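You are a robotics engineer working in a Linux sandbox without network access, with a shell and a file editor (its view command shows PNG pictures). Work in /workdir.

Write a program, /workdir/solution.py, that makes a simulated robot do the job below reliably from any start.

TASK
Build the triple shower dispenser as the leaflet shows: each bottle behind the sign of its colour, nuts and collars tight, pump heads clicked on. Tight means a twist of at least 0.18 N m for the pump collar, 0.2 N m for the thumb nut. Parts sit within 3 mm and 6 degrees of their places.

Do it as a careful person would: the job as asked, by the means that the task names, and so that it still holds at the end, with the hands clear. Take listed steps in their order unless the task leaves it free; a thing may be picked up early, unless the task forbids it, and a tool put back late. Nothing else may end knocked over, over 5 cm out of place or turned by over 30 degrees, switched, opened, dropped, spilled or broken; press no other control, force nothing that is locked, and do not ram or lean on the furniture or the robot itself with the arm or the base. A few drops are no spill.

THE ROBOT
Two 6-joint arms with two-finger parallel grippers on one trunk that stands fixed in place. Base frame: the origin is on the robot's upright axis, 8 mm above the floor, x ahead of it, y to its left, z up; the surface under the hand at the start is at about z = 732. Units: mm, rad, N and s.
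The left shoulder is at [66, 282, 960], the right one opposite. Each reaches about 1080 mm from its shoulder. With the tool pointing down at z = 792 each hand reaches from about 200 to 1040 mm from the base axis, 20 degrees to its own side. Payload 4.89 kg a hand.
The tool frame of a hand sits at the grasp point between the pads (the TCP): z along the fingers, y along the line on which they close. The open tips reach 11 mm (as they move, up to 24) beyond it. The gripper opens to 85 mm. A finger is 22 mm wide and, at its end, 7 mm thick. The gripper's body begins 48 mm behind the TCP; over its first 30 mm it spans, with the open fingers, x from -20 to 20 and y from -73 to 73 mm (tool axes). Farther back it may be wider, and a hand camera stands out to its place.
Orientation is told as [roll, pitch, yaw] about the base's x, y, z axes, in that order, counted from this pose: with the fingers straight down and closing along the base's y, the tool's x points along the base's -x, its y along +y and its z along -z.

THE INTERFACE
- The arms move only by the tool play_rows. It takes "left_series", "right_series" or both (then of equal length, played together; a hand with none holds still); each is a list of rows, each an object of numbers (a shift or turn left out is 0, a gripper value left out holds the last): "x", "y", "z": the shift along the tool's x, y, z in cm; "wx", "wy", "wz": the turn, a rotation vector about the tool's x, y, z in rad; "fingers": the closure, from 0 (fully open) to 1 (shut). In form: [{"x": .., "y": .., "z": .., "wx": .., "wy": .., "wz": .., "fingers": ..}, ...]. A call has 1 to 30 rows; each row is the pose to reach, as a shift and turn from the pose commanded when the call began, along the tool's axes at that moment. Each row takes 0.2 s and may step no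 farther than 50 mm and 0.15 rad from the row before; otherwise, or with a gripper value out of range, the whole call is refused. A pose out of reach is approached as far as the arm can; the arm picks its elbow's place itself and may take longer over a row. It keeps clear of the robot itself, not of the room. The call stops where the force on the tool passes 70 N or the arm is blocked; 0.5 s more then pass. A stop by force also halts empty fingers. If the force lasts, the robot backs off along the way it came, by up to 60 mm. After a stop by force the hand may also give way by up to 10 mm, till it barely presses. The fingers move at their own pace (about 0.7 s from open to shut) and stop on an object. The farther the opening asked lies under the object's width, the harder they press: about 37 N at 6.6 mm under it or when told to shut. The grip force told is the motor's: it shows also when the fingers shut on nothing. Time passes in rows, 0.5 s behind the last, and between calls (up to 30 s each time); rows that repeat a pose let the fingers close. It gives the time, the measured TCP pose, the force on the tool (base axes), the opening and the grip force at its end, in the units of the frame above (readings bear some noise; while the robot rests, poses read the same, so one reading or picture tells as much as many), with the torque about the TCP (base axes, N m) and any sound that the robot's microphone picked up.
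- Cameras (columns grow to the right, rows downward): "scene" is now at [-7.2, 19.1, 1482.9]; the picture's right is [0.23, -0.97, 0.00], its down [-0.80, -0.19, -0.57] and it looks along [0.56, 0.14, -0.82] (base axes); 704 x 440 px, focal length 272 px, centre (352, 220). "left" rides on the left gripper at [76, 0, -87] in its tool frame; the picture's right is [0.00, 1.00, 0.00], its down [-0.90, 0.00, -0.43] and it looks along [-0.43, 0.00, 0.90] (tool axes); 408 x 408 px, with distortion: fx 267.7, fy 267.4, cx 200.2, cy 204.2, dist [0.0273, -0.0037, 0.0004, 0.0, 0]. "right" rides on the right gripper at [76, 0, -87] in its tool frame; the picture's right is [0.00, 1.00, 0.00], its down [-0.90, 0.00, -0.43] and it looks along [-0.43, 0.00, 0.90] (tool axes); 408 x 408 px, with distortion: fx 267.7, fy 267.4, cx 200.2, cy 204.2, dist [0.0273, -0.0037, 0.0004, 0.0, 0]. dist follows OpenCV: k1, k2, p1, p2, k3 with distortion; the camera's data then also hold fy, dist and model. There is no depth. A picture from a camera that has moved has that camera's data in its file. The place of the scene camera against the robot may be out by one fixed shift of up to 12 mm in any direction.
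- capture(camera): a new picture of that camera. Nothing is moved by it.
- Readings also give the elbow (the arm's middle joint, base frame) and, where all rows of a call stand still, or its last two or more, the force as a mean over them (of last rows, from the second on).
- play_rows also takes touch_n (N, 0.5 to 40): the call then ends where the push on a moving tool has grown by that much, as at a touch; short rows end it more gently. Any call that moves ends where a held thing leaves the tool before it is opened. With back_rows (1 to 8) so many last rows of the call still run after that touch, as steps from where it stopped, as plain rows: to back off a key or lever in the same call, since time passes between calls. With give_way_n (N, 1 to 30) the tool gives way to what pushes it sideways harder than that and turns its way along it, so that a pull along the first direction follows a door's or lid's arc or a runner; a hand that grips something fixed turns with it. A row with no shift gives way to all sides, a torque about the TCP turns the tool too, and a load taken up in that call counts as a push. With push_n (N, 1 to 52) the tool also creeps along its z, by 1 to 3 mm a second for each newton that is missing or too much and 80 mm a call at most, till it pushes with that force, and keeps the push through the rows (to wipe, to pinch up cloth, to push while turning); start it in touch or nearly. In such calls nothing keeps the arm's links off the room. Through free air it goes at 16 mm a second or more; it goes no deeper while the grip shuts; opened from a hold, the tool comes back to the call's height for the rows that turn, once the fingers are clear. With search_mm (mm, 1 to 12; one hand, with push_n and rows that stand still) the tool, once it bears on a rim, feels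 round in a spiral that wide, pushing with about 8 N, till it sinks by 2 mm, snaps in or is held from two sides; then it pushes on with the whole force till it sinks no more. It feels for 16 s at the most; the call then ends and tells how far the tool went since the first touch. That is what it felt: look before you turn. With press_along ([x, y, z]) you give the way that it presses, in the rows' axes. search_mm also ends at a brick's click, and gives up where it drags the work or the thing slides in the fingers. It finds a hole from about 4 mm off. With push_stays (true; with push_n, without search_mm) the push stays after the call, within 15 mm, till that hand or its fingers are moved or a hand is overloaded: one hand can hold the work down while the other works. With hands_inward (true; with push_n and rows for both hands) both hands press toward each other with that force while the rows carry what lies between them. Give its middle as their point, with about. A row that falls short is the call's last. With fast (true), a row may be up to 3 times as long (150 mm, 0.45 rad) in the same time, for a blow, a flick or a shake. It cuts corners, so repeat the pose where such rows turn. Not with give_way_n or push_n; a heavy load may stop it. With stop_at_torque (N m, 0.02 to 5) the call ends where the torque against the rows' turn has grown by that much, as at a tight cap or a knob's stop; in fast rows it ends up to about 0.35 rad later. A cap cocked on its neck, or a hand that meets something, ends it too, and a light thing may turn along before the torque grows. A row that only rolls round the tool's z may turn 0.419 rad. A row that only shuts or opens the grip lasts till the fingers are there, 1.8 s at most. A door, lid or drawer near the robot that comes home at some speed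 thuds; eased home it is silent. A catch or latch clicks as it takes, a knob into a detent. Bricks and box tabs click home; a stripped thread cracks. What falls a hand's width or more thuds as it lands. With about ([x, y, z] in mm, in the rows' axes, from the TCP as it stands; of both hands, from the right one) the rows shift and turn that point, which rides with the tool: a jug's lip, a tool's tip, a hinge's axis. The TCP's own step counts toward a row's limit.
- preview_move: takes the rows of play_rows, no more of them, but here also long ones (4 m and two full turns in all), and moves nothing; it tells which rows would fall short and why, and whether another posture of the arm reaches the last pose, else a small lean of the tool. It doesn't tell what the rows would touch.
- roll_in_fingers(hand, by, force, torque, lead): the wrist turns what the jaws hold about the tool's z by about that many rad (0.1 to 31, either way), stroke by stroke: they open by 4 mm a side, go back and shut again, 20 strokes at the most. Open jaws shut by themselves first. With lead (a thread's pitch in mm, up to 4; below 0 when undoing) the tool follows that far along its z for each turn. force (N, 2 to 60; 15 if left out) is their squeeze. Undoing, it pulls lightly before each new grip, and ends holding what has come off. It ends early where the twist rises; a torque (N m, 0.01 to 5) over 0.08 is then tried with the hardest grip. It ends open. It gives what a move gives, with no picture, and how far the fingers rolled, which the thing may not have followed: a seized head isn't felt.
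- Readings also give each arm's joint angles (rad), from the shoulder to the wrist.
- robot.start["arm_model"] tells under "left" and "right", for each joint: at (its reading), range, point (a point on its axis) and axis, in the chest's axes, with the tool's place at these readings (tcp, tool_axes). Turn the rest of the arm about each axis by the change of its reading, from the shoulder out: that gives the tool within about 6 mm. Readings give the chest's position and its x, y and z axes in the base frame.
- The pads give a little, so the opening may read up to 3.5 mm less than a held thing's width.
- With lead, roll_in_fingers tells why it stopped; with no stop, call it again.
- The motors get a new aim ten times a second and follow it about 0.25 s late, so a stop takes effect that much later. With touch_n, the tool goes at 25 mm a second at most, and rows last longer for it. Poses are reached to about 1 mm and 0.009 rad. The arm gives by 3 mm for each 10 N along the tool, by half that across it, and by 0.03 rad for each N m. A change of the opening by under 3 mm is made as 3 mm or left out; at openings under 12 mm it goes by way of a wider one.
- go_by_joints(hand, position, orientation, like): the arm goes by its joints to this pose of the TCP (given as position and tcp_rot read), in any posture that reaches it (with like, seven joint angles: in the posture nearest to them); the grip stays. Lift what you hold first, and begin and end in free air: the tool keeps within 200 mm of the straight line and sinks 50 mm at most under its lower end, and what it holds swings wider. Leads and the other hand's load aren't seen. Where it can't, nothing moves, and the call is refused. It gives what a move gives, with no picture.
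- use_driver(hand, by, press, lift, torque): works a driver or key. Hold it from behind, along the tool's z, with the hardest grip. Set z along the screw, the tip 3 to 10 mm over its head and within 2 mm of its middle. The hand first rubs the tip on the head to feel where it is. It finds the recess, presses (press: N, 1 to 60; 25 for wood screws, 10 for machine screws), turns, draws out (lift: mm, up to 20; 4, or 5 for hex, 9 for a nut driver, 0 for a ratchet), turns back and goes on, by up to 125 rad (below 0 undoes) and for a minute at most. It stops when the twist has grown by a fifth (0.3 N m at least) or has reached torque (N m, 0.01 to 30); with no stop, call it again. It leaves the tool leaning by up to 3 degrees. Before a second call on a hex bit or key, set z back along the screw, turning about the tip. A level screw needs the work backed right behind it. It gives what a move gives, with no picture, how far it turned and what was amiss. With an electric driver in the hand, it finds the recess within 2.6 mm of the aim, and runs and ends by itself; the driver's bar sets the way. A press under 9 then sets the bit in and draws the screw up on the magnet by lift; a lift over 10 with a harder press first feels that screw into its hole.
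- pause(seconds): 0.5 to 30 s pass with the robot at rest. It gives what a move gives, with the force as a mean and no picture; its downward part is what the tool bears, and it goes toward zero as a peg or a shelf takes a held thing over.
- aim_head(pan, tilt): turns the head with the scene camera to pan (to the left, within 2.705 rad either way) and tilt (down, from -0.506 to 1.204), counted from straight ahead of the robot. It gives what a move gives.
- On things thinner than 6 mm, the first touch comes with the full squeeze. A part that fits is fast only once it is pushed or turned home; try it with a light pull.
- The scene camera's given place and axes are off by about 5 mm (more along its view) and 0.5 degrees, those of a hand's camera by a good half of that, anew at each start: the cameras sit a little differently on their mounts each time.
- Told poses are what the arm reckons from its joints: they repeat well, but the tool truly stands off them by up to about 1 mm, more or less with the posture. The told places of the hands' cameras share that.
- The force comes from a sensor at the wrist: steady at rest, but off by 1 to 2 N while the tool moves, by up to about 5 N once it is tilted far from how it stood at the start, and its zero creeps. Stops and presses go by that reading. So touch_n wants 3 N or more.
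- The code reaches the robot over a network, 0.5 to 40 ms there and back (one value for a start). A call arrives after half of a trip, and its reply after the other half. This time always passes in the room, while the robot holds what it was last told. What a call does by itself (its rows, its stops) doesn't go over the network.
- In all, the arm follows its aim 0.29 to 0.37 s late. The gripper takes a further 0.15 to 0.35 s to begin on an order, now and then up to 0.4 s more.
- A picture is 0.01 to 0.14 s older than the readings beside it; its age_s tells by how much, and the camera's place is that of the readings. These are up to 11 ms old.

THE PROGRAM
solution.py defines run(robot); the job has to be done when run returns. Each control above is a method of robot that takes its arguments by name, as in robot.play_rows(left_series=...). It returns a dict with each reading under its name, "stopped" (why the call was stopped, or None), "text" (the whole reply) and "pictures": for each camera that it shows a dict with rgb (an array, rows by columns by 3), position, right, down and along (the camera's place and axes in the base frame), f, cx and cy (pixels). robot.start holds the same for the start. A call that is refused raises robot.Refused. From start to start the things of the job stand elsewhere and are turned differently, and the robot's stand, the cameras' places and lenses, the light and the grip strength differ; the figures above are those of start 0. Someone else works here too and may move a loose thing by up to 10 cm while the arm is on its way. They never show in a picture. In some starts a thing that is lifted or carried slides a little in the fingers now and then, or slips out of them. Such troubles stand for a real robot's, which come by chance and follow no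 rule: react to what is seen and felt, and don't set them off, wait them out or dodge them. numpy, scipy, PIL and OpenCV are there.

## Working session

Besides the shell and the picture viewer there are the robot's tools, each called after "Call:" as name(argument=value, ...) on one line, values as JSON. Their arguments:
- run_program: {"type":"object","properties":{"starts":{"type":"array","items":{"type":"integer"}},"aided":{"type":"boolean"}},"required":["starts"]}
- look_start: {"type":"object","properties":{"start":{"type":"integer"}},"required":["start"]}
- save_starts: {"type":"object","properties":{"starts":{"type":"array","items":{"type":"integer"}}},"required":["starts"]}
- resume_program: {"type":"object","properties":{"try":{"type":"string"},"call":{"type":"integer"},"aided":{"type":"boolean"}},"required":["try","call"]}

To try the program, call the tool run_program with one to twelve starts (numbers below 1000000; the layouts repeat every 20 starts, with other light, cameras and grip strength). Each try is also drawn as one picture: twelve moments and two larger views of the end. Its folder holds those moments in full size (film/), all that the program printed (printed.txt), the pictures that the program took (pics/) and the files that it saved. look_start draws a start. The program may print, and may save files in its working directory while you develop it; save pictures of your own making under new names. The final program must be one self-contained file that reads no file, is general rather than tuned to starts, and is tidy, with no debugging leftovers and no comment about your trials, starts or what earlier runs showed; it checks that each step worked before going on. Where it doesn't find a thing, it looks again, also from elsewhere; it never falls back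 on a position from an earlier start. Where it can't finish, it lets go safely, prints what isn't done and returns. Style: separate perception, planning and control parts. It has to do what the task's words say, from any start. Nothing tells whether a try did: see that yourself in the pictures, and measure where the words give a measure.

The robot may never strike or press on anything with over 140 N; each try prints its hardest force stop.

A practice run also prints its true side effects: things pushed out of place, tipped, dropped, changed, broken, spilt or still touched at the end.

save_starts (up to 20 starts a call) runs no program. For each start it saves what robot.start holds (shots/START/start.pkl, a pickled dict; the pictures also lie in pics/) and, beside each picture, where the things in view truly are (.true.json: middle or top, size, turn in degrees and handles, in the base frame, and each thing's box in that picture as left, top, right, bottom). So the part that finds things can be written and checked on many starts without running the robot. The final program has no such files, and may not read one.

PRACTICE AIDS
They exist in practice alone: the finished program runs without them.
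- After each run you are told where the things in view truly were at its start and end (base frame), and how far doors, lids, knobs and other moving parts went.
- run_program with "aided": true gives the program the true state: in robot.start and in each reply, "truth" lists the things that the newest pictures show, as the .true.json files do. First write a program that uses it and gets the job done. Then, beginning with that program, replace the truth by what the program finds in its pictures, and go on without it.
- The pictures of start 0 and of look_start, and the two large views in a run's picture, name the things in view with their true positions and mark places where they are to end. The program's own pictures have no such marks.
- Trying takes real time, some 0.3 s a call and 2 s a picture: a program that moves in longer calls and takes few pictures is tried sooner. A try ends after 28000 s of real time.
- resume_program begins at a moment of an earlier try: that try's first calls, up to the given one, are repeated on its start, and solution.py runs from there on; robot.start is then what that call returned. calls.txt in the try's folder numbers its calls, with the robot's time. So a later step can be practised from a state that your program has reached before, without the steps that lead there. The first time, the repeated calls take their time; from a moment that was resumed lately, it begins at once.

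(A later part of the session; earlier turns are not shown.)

```bash
cd /workdir && mkdir -p dev && cat > dev/base0.py <<'E'
import numpy as np, cv2, pickle, time
from scipy.spatial.transform import Rotation as Rot
R0=np.diag([-1.,1.,-1.])
def rpy(r,p,y): return Rot.from_euler('xyz',[r,p,y]).as_matrix()@R0
class Arm:
    def __init__(s,robot,side):
        s.robot=robot; s.side=side; s.last=robot.start; s.sync()
    def sync(s):
        s.p=s.pos().copy(); s.R=s.rot()
    def pos(s): return np.array(s.last[s.side+'_position'],float)
    def rot(s): return rpy(*s.last[s.side+'_tcp_rot'])
    def force(s): return np.array(s.last[s.side+'_contact_force'])
    def play(s,poses,**kw):
        rows=[]
        for q in poses:
            p,R=q[0],q[1]
            d=s.R.T@(np.array(p)-s.p)/10; w=Rot.from_matrix(s.R.T@R).as_rotvec()
            row=dict(x=d[0],y=d[1],z=d[2],wx=w[0],wy=w[1],wz=w[2])
            if len(q)>2 and q[2] is not None: row['fingers']=q[2]
            rows.append({k:float(v) for k,v in row.items()})
        r=s.robot.play_rows(**{s.side+'_series':rows},**kw); s.last=r
        if r['stopped'] or 'push_n' in kw or 'give_way_n' in kw: s.sync()
        else: s.p=np.array(poses[-1][0],float); s.R=poses[-1][1]
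        return r
    def move(s,p,R=None,opening=None,step=40,**kw):
        p=np.array(p,float); R=s.R if R is None else R
        w=Rot.from_matrix(s.R.T@R).as_rotvec()
        n=int(max(np.ceil(np.linalg.norm(p-s.p)/step),np.ceil(np.linalg.norm(w)/0.14),1))
        f=None if opening is None else float(np.clip(1-opening/85,0,1))
        P=[(s.p+(p-s.p)*(i+1)/n,s.R@Rot.from_rotvec(w*(i+1)/n).as_matrix(),f) for i in range(n)]
        for i in range(0,n,30):
            r=s.play(P[i:i+30],**kw)
            if r['stopped']: print('STOP',r['stopped']); break
        return r
    def grip(s,opening):
        return s.play([(s.p,s.R,float(np.clip(1-opening/85,0,1)))])
    def look(s,target,dist,yaw,tilt):
        """camera looks at target from dist; tilt = angle of view from straight down"""
        R=Rot.from_euler('z',yaw).as_matrix()@Rot.from_euler('y',-(tilt-0.445)).as_matrix()@R0
        al=R@np.array([-0.4305,0,0.9026])
        c=np.array(target)-al*dist
        return c-R@np.array([76,0,-87.]),R
LOG=[]
def snap(robot,cam,name):
    r=robot.capture(camera=cam); LOG.append((name,r)); return r
def save(): pickle.dump(LOG,open('log.pkl','wb'))
def truth(robot,name): return [t for t in robot.start['truth'] if t['name']==name]
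E
cat > dev/e1.py <<'E'
def run(robot):
    print(type(robot.start['truth']), robot.start['truth'])
    L=Arm(robot,'left'); Rr=Arm(robot,'right')
    r=Rr.move([500,-450,1080]); print(r['text']); print(r.keys(), r['pictures'].keys())
    t=time.time()
    p,R=L.look([800,100,860],330,0.0,0.9); r=L.move(p,R); print(p,r['text']); r=snap(robot,'left','leaf'); print(r['text'],time.time()-t)
    for y in (190,100,10):
        for z,x in ((930,830),(850,790)):
            p,R=L.look([x,y,z],190,0.0,0.85); r=L.move(p,R); print(p,L.pos()); snap(robot,'left','leaf')
    L.move([550,150,1050],rpy(0,0,0))
    for name in ('dispenser stand','drip tray','body wash sign','locking bar'):
        c=truth(robot,name)[0]['centre']
        p,R=L.look(c,260,0,0.445); L.move(p,R); snap(robot,'left',name)
    save()
E
cat dev/base0.py dev/e1.py > solution.py
python3 - <<'E'
import pickle,numpy as np
d=pickle.load(open('/workdir/shots/0/start.pkl','rb'))
def ray(c,u,v): 
    r=c['along']+c['right']*(u-c['cx'])/c['f']+c['down']*(v-c['cy'])/c['f']; return r
c=d['pictures']['scene']
for u,v in ((140+388/2,30+255/2),(140+600/2,30+312/2)):
    r=ray(c,u,v); print(c['position']+r*(732-c['position'][2])/r[2])
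for u,v in ((140+415/2,30+85/2),(140+657/2,30+135/2)):
    r=ray(c,u,v); print([ (c['position']+r*(z-c['position'][2])/r[2]).round() for z in (950,1000,1050)])
E
```

```text
[785.58631496 285.19055967 732.        ]
[ 730.03608458 -136.80953581  732.        ]
[array([1027.,  287.,  950.]), array([ 930.,  262., 1000.]), array([ 833.,  237., 1050.])]
[array([ 960., -166.,  950.]), array([ 869., -148., 1000.]), array([ 778., -131., 1050.])]
```

```bash
cd /workdir && cat > dev/e1.py <<'E'
def run(robot):
    print(type(robot.start['truth']), robot.start['truth'])
    L=Arm(robot,'left'); Rr=Arm(robot,'right')
    r=Rr.move([500,-500,1080]); print(r['text']); print(r.keys(), r['pictures'].keys())
    t=time.time()
    p,R=L.look([830,65,866],330,-0.13,1.0); r=L.move(p,R); print(p,r['text']); r=snap(robot,'left','leaf'); print(r['text'],time.time()-t)
    for v in (0.72,0.45,0.17):
        for u in (0.14,0.38,0.62,0.86):
            b=np.array([786,285,732])*(1-u)+u*np.array([730,-137,732]); tp=np.array([930,262,1000])*(1-u)+u*np.array([869,-148,1000])
            p,R=L.look(b+(tp-b)*(v+0.1),175,-0.13,0.95 if v>0.3 else 0.7); r=L.move(p,R); print(p,L.pos()); snap(robot,'left','leaf')
    L.move([550,150,1050],rpy(0,0,0))
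    for name in ('dispenser stand','drip tray','body wash sign','locking bar'):
        c=truth(robot,name)[0]['centre']
        p,R=L.look(c,280,0,0.445); L.move(p,R); snap(robot,'left',name)
    save()
E
cat dev/base0.py dev/e1.py > solution.py
```

```text
(no output)
```

Call:
run_program(starts=[0], aided=true)

```text
start 0: the program ran to its end; ended at 34 s after 36 calls; force stops 0; side effects: none; picture: runs/002_start0/film.png
truly, at the start (base frame, mm): dispenser stand middle [545.0, 126.0, 792.0], turned 162.0 degrees; drip tray middle [338.0, 440.0, 742.0], turned -88.0 degrees; square bottle middle [610.0, 404.0, 789.0], turned -111.0 degrees; shampoo sign middle [481.0, 322.0, 752.0], turned -69.0 degrees; pump insert middle [594.0, -42.0, 805.0], turned -105.0 degrees; square bottle middle [580.0, 483.0, 789.0], turned -97.0 degrees; conditioner sign middle [434.0, 444.0, 752.0], turned -69.0 degrees; pump insert middle [581.0, -93.0, 805.0], turned -105.0 degrees; square bottle middle [606.0, 275.0, 789.0], turned -100.0 degrees; body wash sign middle [458.0, 383.0, 752.0], turned -69.0 degrees; pump insert middle [567.0, -145.0, 805.0], turned -105.0 degrees; locking bar middle [320.0, 138.0, 750.0], turned -97.0 degrees; pump collar middle [395.0, -4.0, 740.0], turned 82.0 degrees; pump head middle [410.0, -170.0, 754.0], turned -104.0 degrees; pump collar middle [492.0, -81.0, 740.0], turned 50.0 degrees; pump head middle [397.0, -226.0, 754.0], turned -104.0 degrees
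truly, at the end (base frame, mm): dispenser stand middle [545.0, 126.0, 792.0], turned 162.0 degrees; drip tray middle [338.0, 440.0, 742.0], turned -88.0 degrees; square bottle middle [610.0, 404.0, 789.0], turned -111.0 degrees; pump insert middle [594.0, -42.0, 805.0], turned -105.0 degrees; square bottle middle [580.0, 483.0, 789.0], turned -97.0 degrees; pump insert middle [581.0, -93.0, 805.0], turned -105.0 degrees; square bottle middle [606.0, 275.0, 789.0], turned -100.0 degrees; body wash sign middle [458.0, 383.0, 752.0], turned -69.0 degrees; pump insert middle [567.0, -145.0, 805.0], turned -105.0 degrees; locking bar middle [320.0, 138.0, 750.0], turned -97.0 degrees; pump collar middle [395.0, -4.0, 740.0], turned 82.0 degrees; pump head middle [410.0, -170.0, 754.0], turned -104.0 degrees; pump collar middle [492.0, -81.0, 740.0], turned 50.0 degrees; pump head middle [397.0, -226.0, 754.0], turned -104.0 degrees; pump collar middle [602.0, -261.0, 740.0], turned -39.0 degrees; pump head middle [383.0, -281.0, 754.0], turned -104.0 degrees
ntact_force: [0.1, -0.1, -0.1]
right_torque: [0.02, 0.03, -0.01]
right_opening: 85.1
right_finger_force: 0.1
right_joint angles: [-0.487, -0.145, 0.0, 1.864, 1.719, 1.567, -0.487]
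right_elbow: [9.0, -385.1, 1381.0]
right joints allow a turn about the tool's z of: [3.491, -2.443]
chest position: [-0.0, -0.2, 960.0]
chest axes: [[1.0, -0.0001, 0.0], [0.0001, 1.0, 0.0], [0.0, 0.0, 1.0]]
head pan, tilt: [0.237, 0.96]
dict_keys(['stopped', 'text', 't', 'left_position', 'left_tcp_rot', 'left_contact_force', 'left_torque', 'left_opening', 'left_finger_force', 'left_joint angles', 'left_elbow', 'right_position', 'right_tcp_rot', 'right_contact_force', 'right_torque', 'right_opening', 'right_finger_force', 'right_joint angles', 'right_elbow', "right joints allow a turn about the tool's z of", 'chest position', 'chest axes', 'head pan, tilt', 'truth', 'pictures']) dict_keys([])
[ 664.15246525   86.68246189 1010.39579791] t: 4.3
left_position: [664.1, 86.2, 1011.0]
left_tcp_rot: [0.002, -0.552, -0.129]
left_contact_force: [-0.3, -0.2, -2.0]
left_torque: [0.05, -0.19, 0.04]
left_opening: 85.1
left_finger_force: 0.1
left_joint angles: [0.351, 0.321, 0.0, 1.777, 2.637, 1.688, 0.19]
left_elbow: [183.9, 366.9, 1363.0]
right_position: [500.0, -500.3, 1079.8]
right_tcp_rot: [0.0, 0.0, 0.0]
right_contact_force: [-0.1, 0.0, -0.1]
right_torque: [-0.01, -0.03, -0.01]
right_opening: 85.1
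right_finger_force: 0.0
right_joint angles: [-0.483, -0.143, 0.0, 1.864, 1.721, 1.571, -0.483]
right_elbow: [9.0, -385.1, 1381.0]
left joints allow a turn about the tool's z of: [3.142, -2.793]
chest position: [-0.0, -0.3, 960.0]
chest axes: [[1.0, 0.0, 0.0], [0.0, 1.0, 0.0001], [0.0, -0.0001, 1.0]]
head pan, tilt: [0.237, 0.96]
taken 1.3008010387420654
[ 862.20202173  212.81259077 1014.17852726] [ 862.7  212.9 1014.3]
[ 847.77802173  113.89419077 1014.17852726] [ 847.8  113.6 1014.6]
[ 833.35402173   14.97579077 1014.17852726] [ 833.4   14.8 1014.5]
[ 818.93002173  -83.94260923 1014.17852726] [ 818.8  -84.  1014.4]
[823.51102173 218.56899077 941.81852726] [823.4 218.8 942. ]
[809.41102173 118.87299077 941.81852726] [809.1 118.7 942.1]
[795.31102173  19.17699077 941.81852726] [794.8  19.3 941.8]
[781.21102173 -80.51900923 941.81852726] [780.9 -81.2 941.3]
[799.73962033 222.40069589 873.18766173] [799.6 222.4 872.7]
[785.97562033 121.89829589 873.18766173] [785.8 121.  873.4]
[772.21162033  21.39589589 873.18766173] [771.8  21.1 873.5]
[758.44762033 -79.10650411 873.18766173] [759.2 -77.9 873. ]
```

```bash
cd /workdir && ls runs/002_start0 runs/002_start0/pics | head -80; cat runs/002_start0/calls.txt | head -5 | cut -c1-300; cat > dev/mont.py <<'E'
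import sys,cv2,numpy as np,glob
def mont(files,out,cols=3,scale=1.5,rot=False):
    ims=[]
    for f in files:
        im=cv2.imread(f) if isinstance(f,str) else f
        if rot: im=im[::-1,::-1]
        im=cv2.resize(im,None,fx=scale,fy=scale,interpolation=cv2.INTER_CUBIC)
        if isinstance(f,str): cv2.putText(im,f.split('/')[-1][:-4],(5,18),0,0.55,(0,0,255),2)
        ims.append(im)
    h=max(i.shape[0] for i in ims); w=max(i.shape[1] for i in ims)
    ims=[cv2.copyMakeBorder(i,0,h-i.shape[0],0,w-i.shape[1],cv2.BORDER_CONSTANT) for i in ims]
    while len(ims)%cols: ims.append(np.zeros_like(ims[0]))
    cv2.imwrite(out,np.vstack([np.hstack(ims[i:i+cols]) for i in range(0,len(ims),cols)]))
if __name__=='__main__':
    run,a,b,cols,scale=sys.argv[1],int(sys.argv[2]),int(sys.argv[3]),int(sys.argv[4]),float(sys.argv[5])
    fs=sorted(glob.glob(f'/workdir/runs/{run}*/pics/*.png'))[a:b]
    mont(fs,'/workdir/tmp/m.png',cols,scale,len(sys.argv)>6)
E
python3 dev/mont.py 002 4 16 4 1.25 r
```

```text
runs/002_start0:
calls.txt
film
film.png
log.pkl
pics
printed.txt
solution.py

runs/002_start0/pics:
000_left.json
000_left.png
000_right.json
000_right.png
000_scene.json
000_scene.png
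003_left.json
003_left.png
006_left.json
006_left.png
008_left.json
008_left.png
010_left.json
010_left.png
012_left.json
012_left.png
015_left.json
015_left.png
017_left.json
017_left.png
019_left.json
019_left.png
021_left.json
021_left.png
024_left.json
024_left.png
026_left.json
026_left.png
028_left.json
028_left.png
030_left.json
030_left.png
034_left.json
034_left.png
036_left.json
036_left.png
039_left.json
039_left.png
041_left.json
041_left.png
1 2.5 s play_rows
2 4.3 s play_rows
3 4.3 s capture
4 6.1 s play_rows
5 6.1 s capture
```

View /workdir/tmp/m.png

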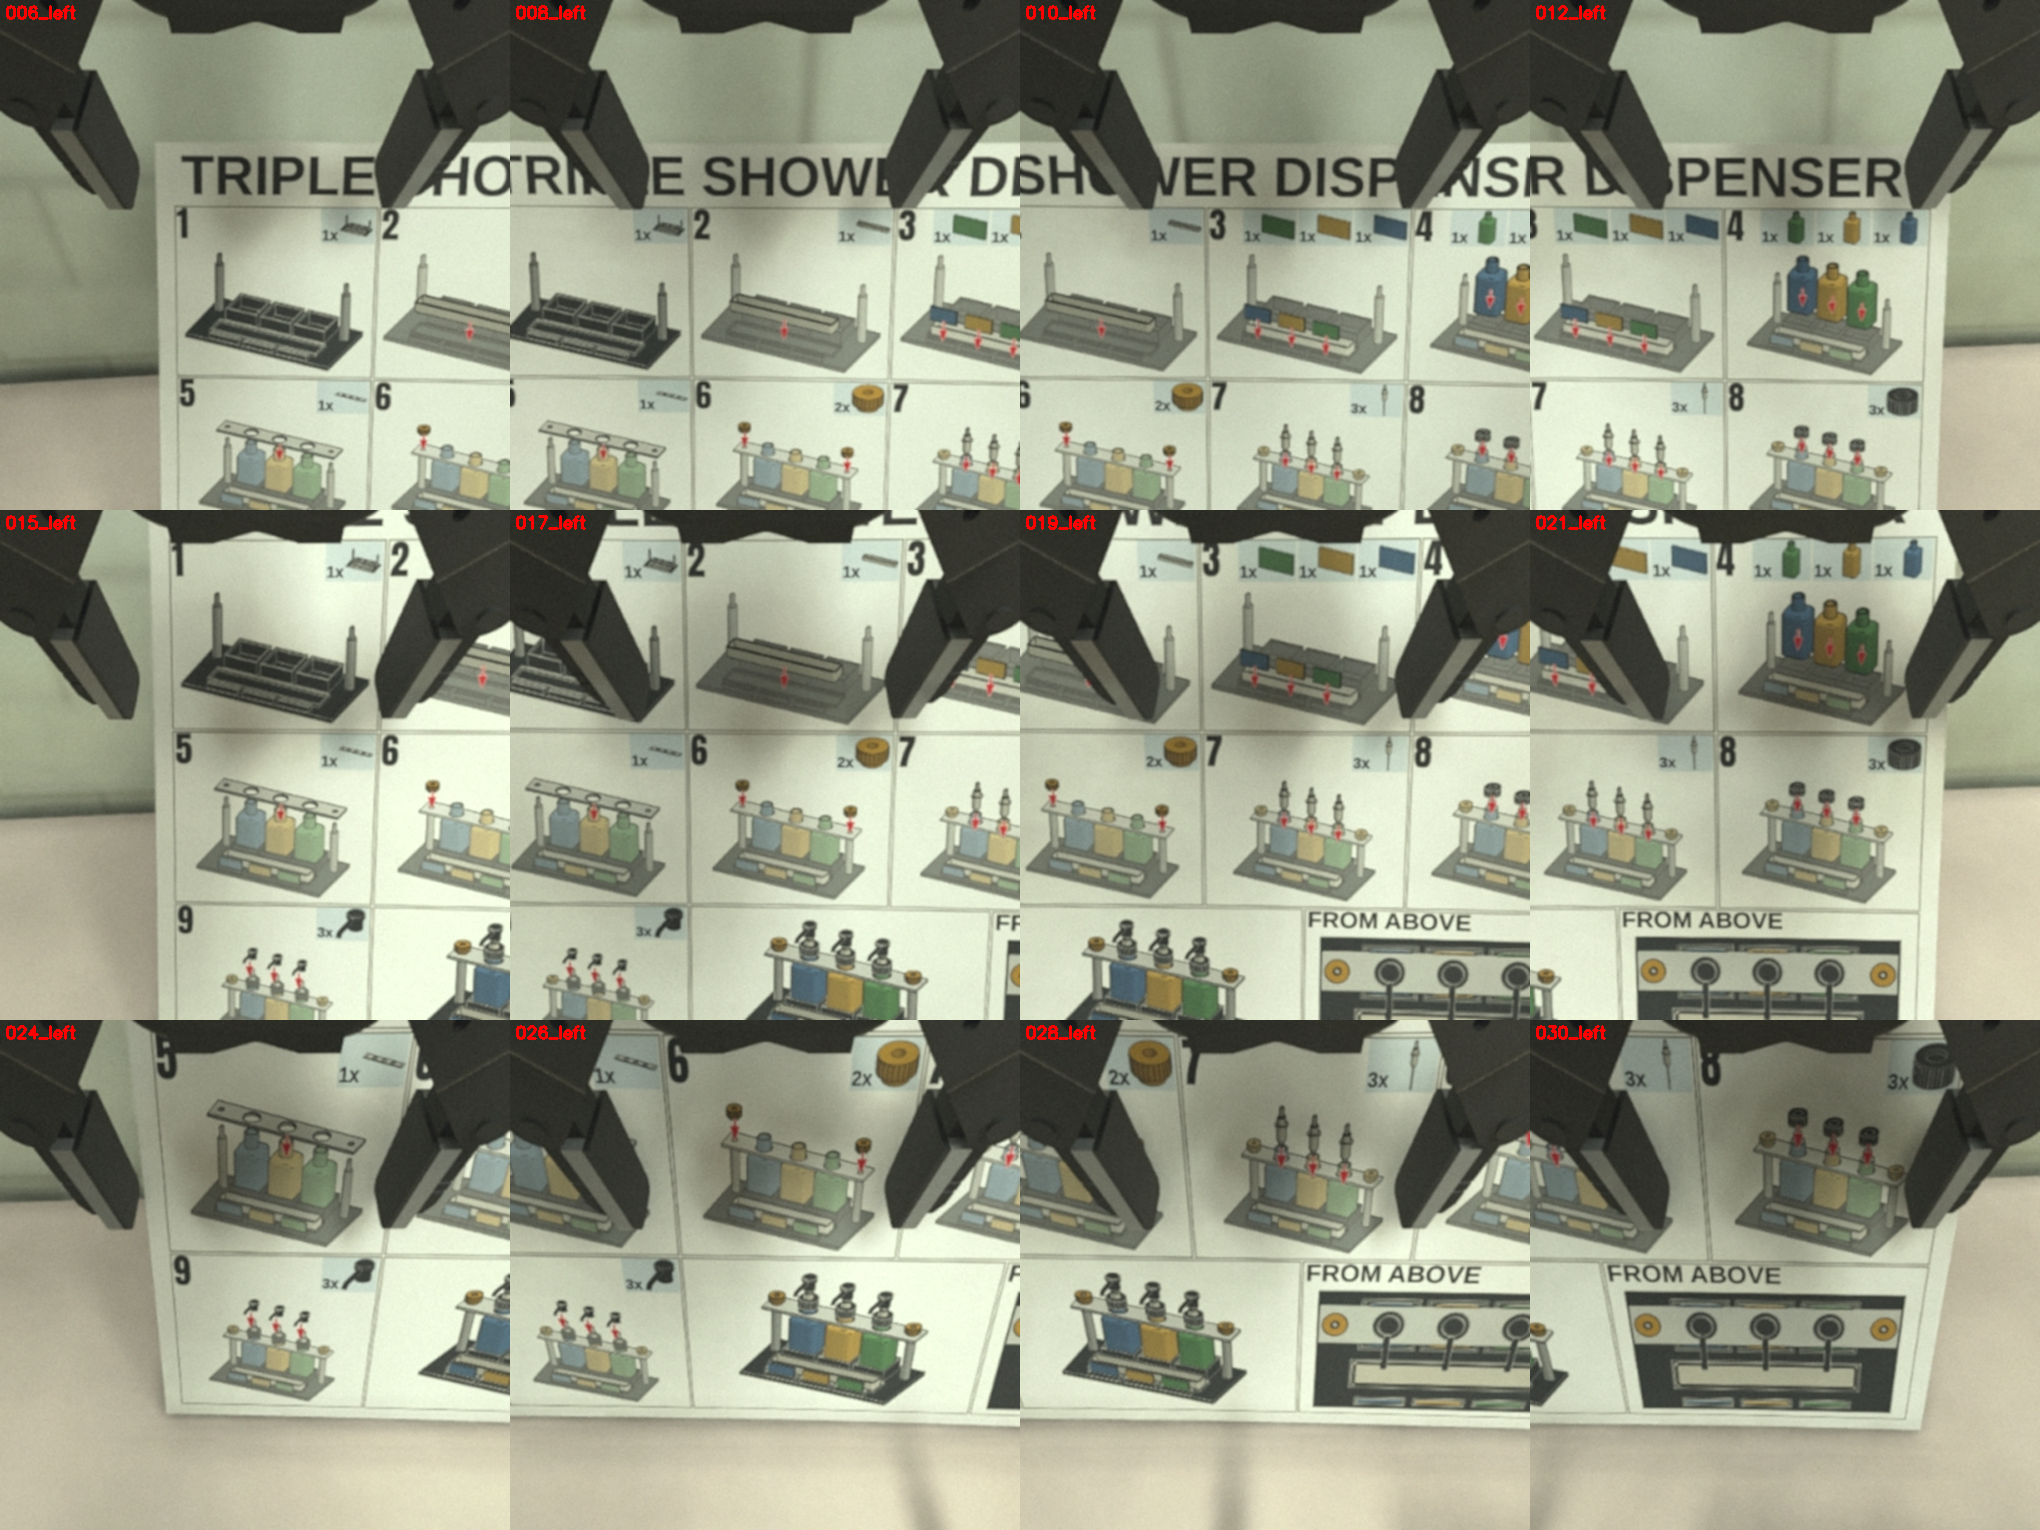

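```bash
cd /workdir && cat > dev/e2.py <<'E'
def run(robot):
    L=Arm(robot,'left'); Rr=Arm(robot,'right')
    def view(A,c,d,yaw,tilt,name):
        p,R=A.look(c,d,yaw,tilt)
        A.move([A.p[0],A.p[1],max(A.p[2],960)]); A.move([p[0],p[1],max(p[2],960)],R); A.move(p,R); snap(robot,A.side,name)
    view(Rr,[581,-93,840],200,-0.26,0.9,'ins')
    view(Rr,[581,-93,860],160,-0.26,0.445,'ins')
    view(Rr,[492,-81,740],165,-0.26,0.445,'col')
    view(Rr,[400,-30,740],165,-0.26,0.8,'col')
    view(Rr,[397,-226,750],170,-0.26,0.445,'head')
    view(Rr,[397,-226,750],170,1.2,0.9,'head')
    Rr.move([Rr.p[0],Rr.p[1],1000]); Rr.move([500,-500,1080],rpy(0,0,0))
    view(L,[320,138,750],200,0,0.445,'bar')
    view(L,[338,440,742],180,0,0.6,'tray')
    view(L,[458,383,752],170,0.37,0.8,'sign')
    view(L,[606,275,810],190,0,0.9,'bottle')
    view(L,[545,126,740],280,-1.88,0.445,'stand')
    view(L,[555,156,740],170,-1.88,0.445,'stand')
    save()
E
cat dev/base0.py dev/e2.py > solution.py
```

```text
(no output)
```

Call:
run_program(starts=[0], aided=true)

```text
start 0: the program ran to its end; ended at 58 s after 50 calls; force stops 0; side effects: none; picture: runs/003_start0/film.png
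truly, at the start (base frame, mm): dispenser stand middle [545.0, 126.0, 792.0], turned 162.0 degrees; drip tray middle [338.0, 440.0, 742.0], turned -88.0 degrees; square bottle middle [610.0, 404.0, 789.0], turned -111.0 degrees; shampoo sign middle [481.0, 322.0, 752.0], turned -69.0 degrees; pump insert middle [594.0, -42.0, 805.0], turned -105.0 degrees; square bottle middle [580.0, 483.0, 789.0], turned -97.0 degrees; conditioner sign middle [434.0, 444.0, 752.0], turned -69.0 degrees; pump insert middle [581.0, -93.0, 805.0], turned -105.0 degrees; square bottle middle [606.0, 275.0, 789.0], turned -100.0 degrees; body wash sign middle [458.0, 383.0, 752.0], turned -69.0 degrees; pump insert middle [567.0, -145.0, 805.0], turned -105.0 degrees; locking bar middle [320.0, 138.0, 750.0], turned -97.0 degrees; pump collar middle [395.0, -4.0, 740.0], turned 82.0 degrees; pump head middle [410.0, -170.0, 754.0], turned -104.0 degrees; pump collar middle [492.0, -81.0, 740.0], turned 50.0 degrees; pump head middle [397.0, -226.0, 754.0], turned -104.0 degrees
truly, at the end (base frame, mm): dispenser stand middle [545.0, 126.0, 792.0], turned 162.0 degrees; drip tray middle [338.0, 440.0, 742.0], turned -88.0 degrees; square bottle middle [610.0, 404.0, 789.0], turned -111.0 degrees; shampoo sign middle [481.0, 322.0, 752.0], turned -69.0 degrees; pump insert middle [594.0, -42.0, 805.0], turned -105.0 degrees; square bottle middle [580.0, 483.0, 789.0], turned -97.0 degrees; conditioner sign middle [434.0, 444.0, 752.0], turned -69.0 degrees; pump insert middle [581.0, -93.0, 805.0], turned -105.0 degrees; square bottle middle [606.0, 275.0, 789.0], turned -100.0 degrees; body wash sign middle [458.0, 383.0, 752.0], turned -69.0 degrees; pump insert middle [567.0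, -145.0, 805.0], turned -105.0 degrees; locking bar middle [320.0, 138.0, 750.0], turned -97.0 degrees; pump collar middle [395.0, -4.0, 740.0], turned 82.0 degrees; pump head middle [410.0, -170.0, 754.0], turned -104.0 degrees; pump collar middle [492.0, -81.0, 740.0], turned 50.0 degrees; pump head middle [397.0, -226.0, 754.0], turned -104.0 degrees
```

```bash
cd /workdir && python3 dev/mont.py 003 3 9 3 1.5 r; cp tmp/m.png tmp/m1.png;  python3 dev/mont.py 003 9 15 3 1.5 r
```

```text
(no output)
```

View /workdir/tmp/m1.png

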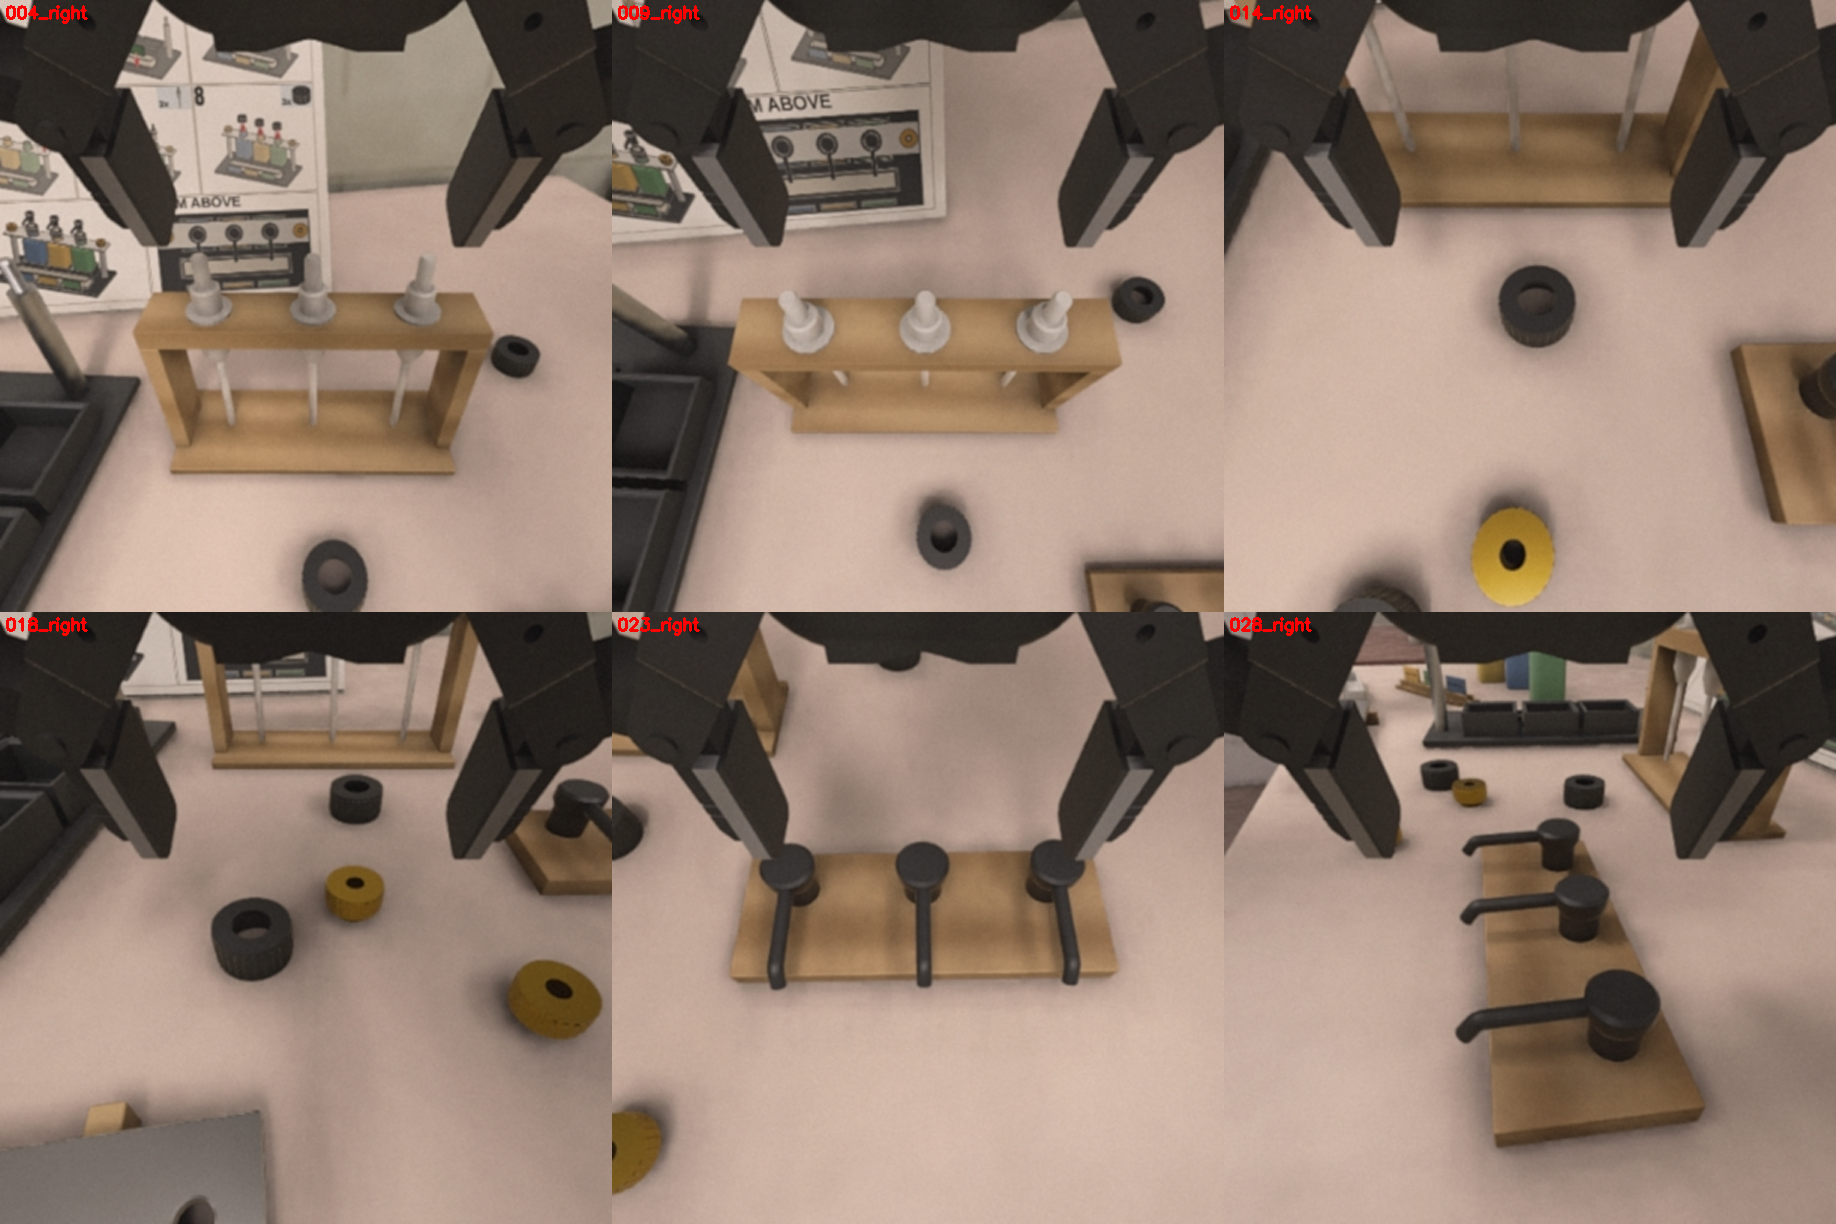

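View /workdir/tmp/m.png

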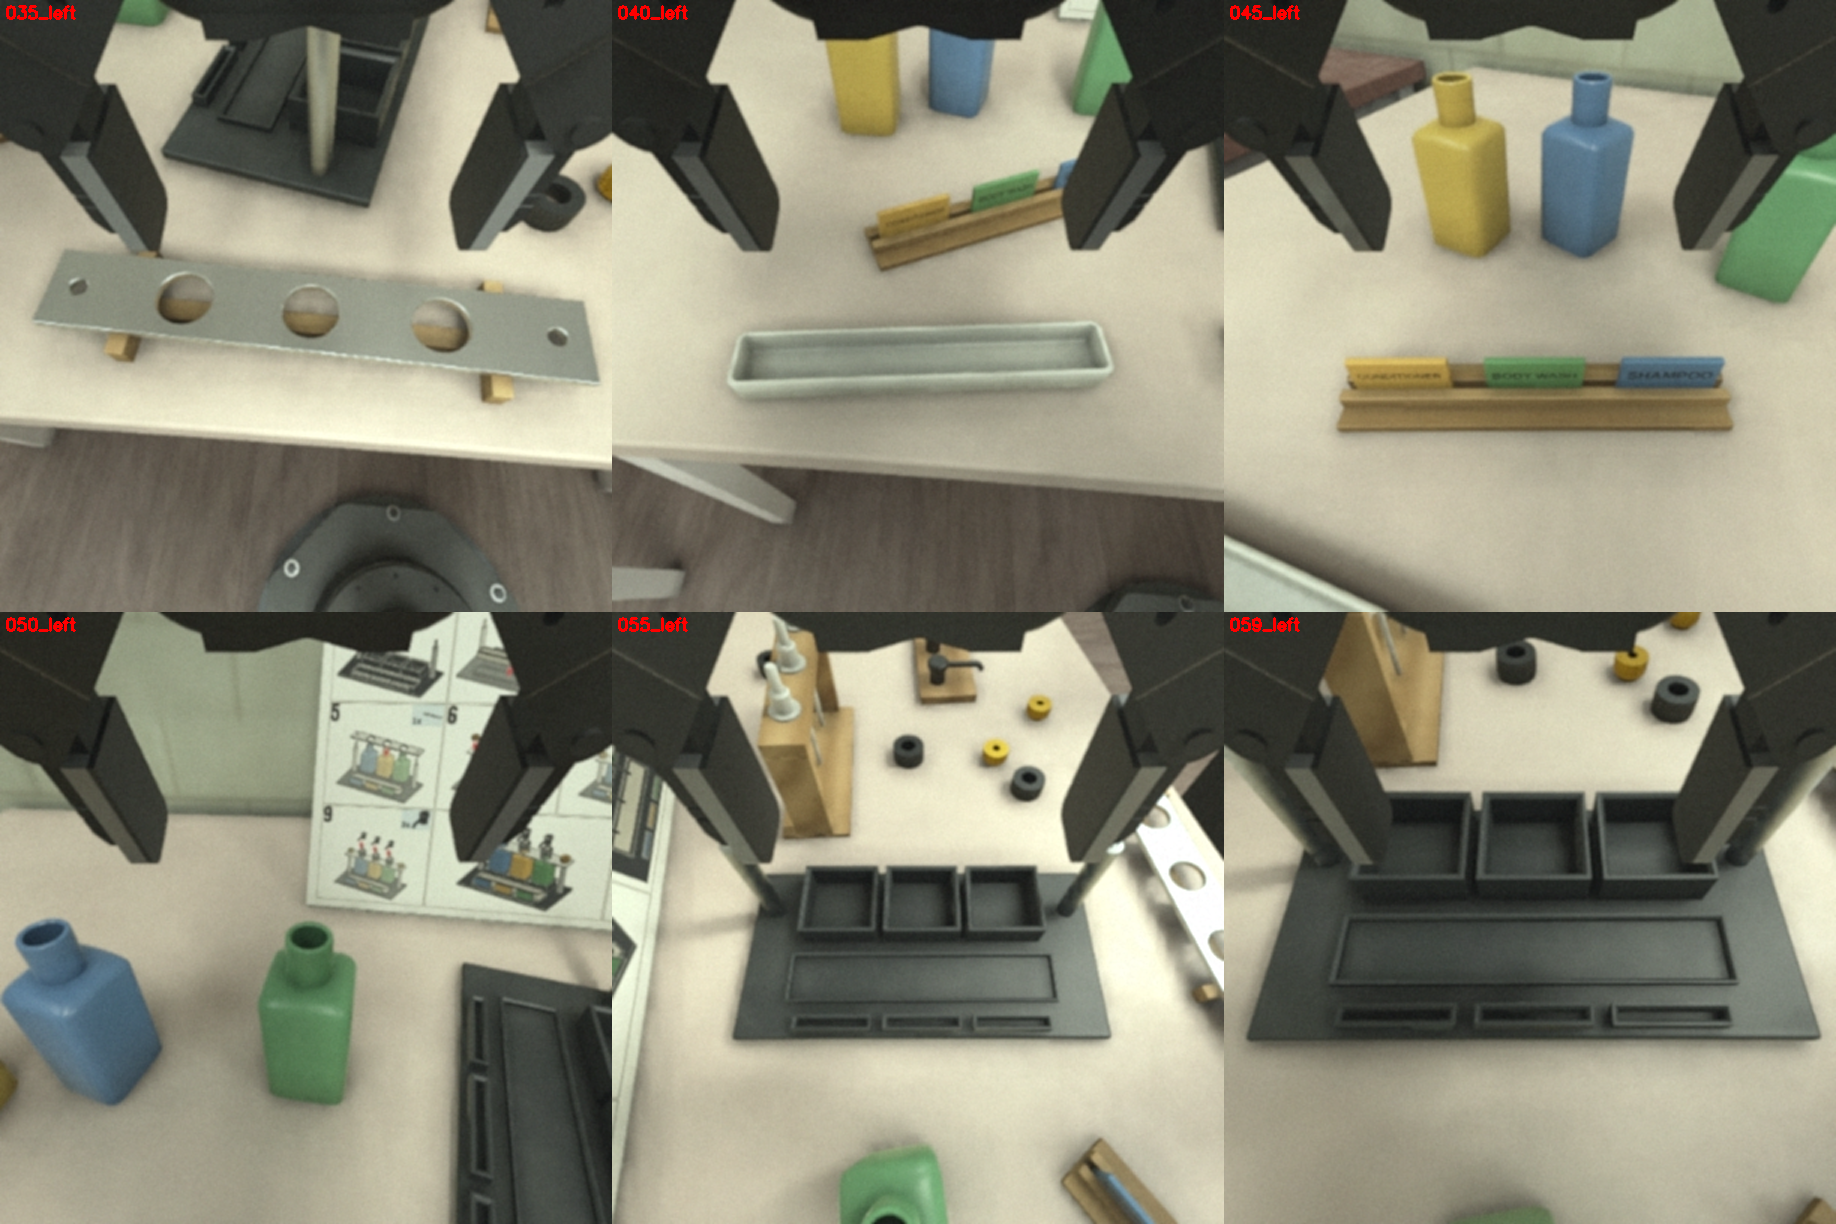

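Call:
save_starts(starts=[20,21,22,23,24,25,26,27,28,29,30,31,32,33,34,35,45,65,85,999985])

```text
shots/20: start.pkl, pics/000_scene.true.json, pics/000_right.true.json, pics/000_left.true.json
shots/21: start.pkl, pics/000_scene.true.json, pics/000_right.true.json, pics/000_left.true.json
shots/22: start.pkl, pics/000_scene.true.json, pics/000_right.true.json, pics/000_left.true.json
shots/23: start.pkl, pics/000_scene.true.json, pics/000_right.true.json, pics/000_left.true.json
shots/24: start.pkl, pics/000_scene.true.json, pics/000_right.true.json, pics/000_left.true.json
shots/25: start.pkl, pics/000_scene.true.json, pics/000_right.true.json, pics/000_left.true.json
shots/26: start.pkl, pics/000_scene.true.json, pics/000_right.true.json, pics/000_left.true.json
shots/27: start.pkl, pics/000_scene.true.json, pics/000_right.true.json, pics/000_left.true.json
shots/28: start.pkl, pics/000_scene.true.json, pics/000_right.true.json, pics/000_left.true.json
shots/29: start.pkl, pics/000_scene.true.json, pics/000_right.true.json, pics/000_left.true.json
shots/30: start.pkl, pics/000_scene.true.json, pics/000_right.true.json, pics/000_left.true.json
shots/31: start.pkl, pics/000_scene.true.json, pics/000_right.true.json, pics/000_left.true.json
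shots/32: start.pkl, pics/000_scene.true.json, pics/000_right.true.json, pics/000_left.true.json
shots/33: start.pkl, pics/000_scene.true.json, pics/000_right.true.json, pics/000_left.true.json
shots/34: start.pkl, pics/000_scene.true.json, pics/000_right.true.json, pics/000_left.true.json
shots/35: start.pkl, pics/000_scene.true.json, pics/000_right.true.json, pics/000_left.true.json
shots/45: start.pkl, pics/000_scene.true.json, pics/000_right.true.json, pics/000_left.true.json
shots/65: start.pkl, pics/000_scene.true.json, pics/000_right.true.json, pics/000_left.true.json
shots/85: start.pkl, pics/000_scene.true.json, pics/000_right.true.json, pics/000_left.true.json
shots/999985: start.pkl, pics/000_scene.true.json, pics/000_right.true.json, pics/000_left.true.json
```

```bash
cd /workdir && python3 - <<'E'
import json,pickle
for s in (5,25,45,65,85,999985,3,23,7,27,14,34):
    seen=set()
    print(s)
    for c in ('scene','right','left'):
        for th in json.load(open(f'shots/{s}/pics/000_{c}.true.json'))['things']:
            k=(th['name'],tuple(th['centre']))
            if k in seen: continue
            seen.add(k)
            if th['name'] in ('dispenser stand','pump head') or th['tilt']!=0 or 'nut' in th['name']: print('   ',th['name'],th['centre'],th['size'],th['yaw'],th['tilt'],th['foot_top_z'])
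import glob
for f in glob.glob('shots/*/pics/000_scene.true.json'):
    for th in json.load(open(f))['things']:
        if th['tilt']!=0: print(f,th['name'],th['tilt'])
E
```

```text
5
    dispenser stand [533.0, -72.0, 805.0] [301.0, 155.0, 133.0] -5.0 0 [738.0, 872.0]
    pump head [459.0, -159.0, 751.0] [26.0, 71.0, 25.0] -85.0 180 [738.0, 764.0]
    pump head [390.0, -282.0, 754.0] [26.0, 71.0, 25.0] -90.0 25 [727.0, 780.0]
25
    dispenser stand [533.0, -72.0, 805.0] [301.0, 155.0, 133.0] -5.0 0 [738.0, 872.0]
    pump head [459.0, -159.0, 751.0] [26.0, 71.0, 25.0] -85.0 180 [738.0, 764.0]
    pump head [390.0, -282.0, 754.0] [26.0, 71.0, 25.0] -90.0 25 [727.0, 780.0]
45
    dispenser stand [533.0, -72.0, 805.0] [301.0, 155.0, 133.0] -5.0 0 [738.0, 872.0]
    pump head [459.0, -159.0, 751.0] [26.0, 71.0, 25.0] -85.0 180 [738.0, 764.0]
    pump head [390.0, -282.0, 754.0] [26.0, 71.0, 25.0] -90.0 25 [727.0, 780.0]
65
    dispenser stand [533.0, -72.0, 805.0] [301.0, 155.0, 133.0] -5.0 0 [738.0, 872.0]
    pump head [459.0, -159.0, 751.0] [26.0, 71.0, 25.0] -85.0 180 [738.0, 764.0]
    pump head [390.0, -282.0, 754.0] [26.0, 71.0, 25.0] -90.0 25 [727.0, 780.0]
    pump head [390.0, -334.0, 754.0] [26.0, 71.0, 25.0] -90.0 25 [727.0, 780.0]
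85
    dispenser stand [533.0, -72.0, 805.0] [301.0, 155.0, 133.0] -5.0 0 [738.0, 872.0]
    pump head [459.0, -159.0, 751.0] [26.0, 71.0, 25.0] -85.0 180 [738.0, 764.0]
    pump head [390.0, -282.0, 754.0] [26.0, 71.0, 25.0] -90.0 25 [727.0, 780.0]
999985
    dispenser stand [533.0, -72.0, 805.0] [301.0, 155.0, 133.0] -5.0 0 [738.0, 872.0]
    pump head [459.0, -159.0, 751.0] [26.0, 71.0, 25.0] -85.0 180 [738.0, 764.0]
    pump head [390.0, -282.0, 754.0] [26.0, 71.0, 25.0] -90.0 25 [727.0, 780.0]
3
    dispenser stand [552.0, 89.0, 799.0] [263.0, 135.0, 116.0] -79.0 0 [741.0, 857.0]
    pump head [420.0, -131.0, 762.0] [23.0, 62.0, 22.0] -91.0 0 [751.0, 773.0]
    pump head [419.0, -188.0, 762.0] [23.0, 62.0, 22.0] -91.0 0 [751.0, 773.0]
23
    dispenser stand [552.0, 89.0, 799.0] [263.0, 135.0, 116.0] -79.0 0 [741.0, 857.0]
    pump head [420.0, -131.0, 762.0] [23.0, 62.0, 22.0] -91.0 0 [751.0, 773.0]
    pump head [419.0, -188.0, 762.0] [23.0, 62.0, 22.0] -91.0 0 [751.0, 773.0]
7
    dispenser stand [584.0, 215.0, 808.0] [267.0, 137.0, 118.0] -169.0 0 [749.0, 868.0]
    pump head [440.0, -5.0, 770.0] [23.0, 63.0, 22.0] -76.0 0 [759.0, 781.0]
    pump head [440.0, -58.0, 770.0] [23.0, 63.0, 22.0] -23.0 0 [759.0, 781.0]
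27
    dispenser stand [584.0, 215.0, 808.0] [267.0, 137.0, 118.0] -169.0 0 [749.0, 868.0]
    pump head [440.0, -5.0, 770.0] [23.0, 63.0, 22.0] -76.0 0 [759.0, 781.0]
    pump head [440.0, -58.0, 770.0] [23.0, 63.0, 22.0] -23.0 0 [759.0, 781.0]
14
    dispenser stand [573.0, -68.0, 793.0] [277.0, 143.0, 123.0] -98.0 0 [731.0, 854.0]
    pump head [394.0, -245.0, 753.0] [24.0, 65.0, 23.0] 141.0 0 [741.0, 765.0]
    pump head [389.0, -325.0, 753.0] [24.0, 65.0, 23.0] -89.0 0 [741.0, 765.0]
34
    dispenser stand [573.0, -68.0, 793.0] [277.0, 143.0, 123.0] -98.0 0 [731.0, 854.0]
    pump head [394.0, -245.0, 753.0] [24.0, 65.0, 23.0] 141.0 0 [741.0, 765.0]
    pump head [389.0, -325.0, 753.0] [24.0, 65.0, 23.0] -89.0 0 [741.0, 765.0]
shots/5/pics/000_scene.true.json pump head 180
shots/5/pics/000_scene.true.json pump head 25
shots/25/pics/000_scene.true.json pump head 180
shots/25/pics/000_scene.true.json pump head 25
shots/85/pics/000_scene.true.json pump head 180
shots/85/pics/000_scene.true.json pump head 25
shots/65/pics/000_scene.true.json pump head 180
shots/65/pics/000_scene.true.json pump head 25
shots/65/pics/000_scene.true.json pump head 25
shots/999985/pics/000_scene.true.json pump head 180
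shots/999985/pics/000_scene.true.json pump head 25
shots/45/pics/000_scene.true.json pump head 180
shots/45/pics/000_scene.true.json pump head 25
```

```bash
cd /workdir && cat > dev/e3.py <<'E'
def run(robot):
    L=Arm(robot,'left'); A=Arm(robot,'right')
    def st(tag,r=None):
        if r is not None: A.last=r
        r=A.last; print(tag,r['t'],A.pos(),r['right_tcp_rot'],A.force(),r['right_opening'],r['right_finger_force'],r['stopped'])
    A.move([520,-450,900]); st('moved')
    st('pause',robot.pause(seconds=0.5)); st('pause',robot.pause(seconds=0.5)); st('pause',robot.pause(seconds=2))
    for d in (0.2,0.2,0.2,-0.3,-0.3,1,-1):
        A.play([(A.p+[d,d,0],A.R)]*3); st(f'step {A.p}')
    for d in (0.003,0.003,-0.006):
        A.play([(A.p,Rot.from_euler('z',d).as_matrix()@A.R)]*3); st(f'rot')
    for o in (85,70,55,40,30,20,10,0):
        A.move([520,-450,900]); A.grip(o); st('grip %d'%o); snap(robot,'right','grip')
        A.move([520,-450,765]); 
        r=A.play([(A.p-[0,0,i+1],A.R) for i in range(28)],touch_n=3); st('touch')
        st('pause',robot.pause(seconds=1))
        if o==85: print(r['text'])
        A.play([(A.p+[0,0,5],A.R)]*4); st('up5 %s'%A.p); A.sync()
    A.move([520,-450,900],rpy(0,0,0),opening=85)
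    r=robot.preview_move(right_series=[dict(x=-30),dict(x=-50)]); print(r)
    r=robot.preview_move(right_series=[dict(x=10)]); print(r['text'])
    r=robot.preview_move(right_series=[dict(x=20,z=14),dict(x=22,z=14),dict(x=24,z=14),dict(x=26,z=14),dict(x=30,z=14)]); print(r['text'])
    r=robot.preview_move(right_series=[dict(x=-10,y=70,z=-10)]); print(r['text'])
    save()
E
cat dev/base0.py dev/e3.py > solution.py
```

```text
(no output)
```

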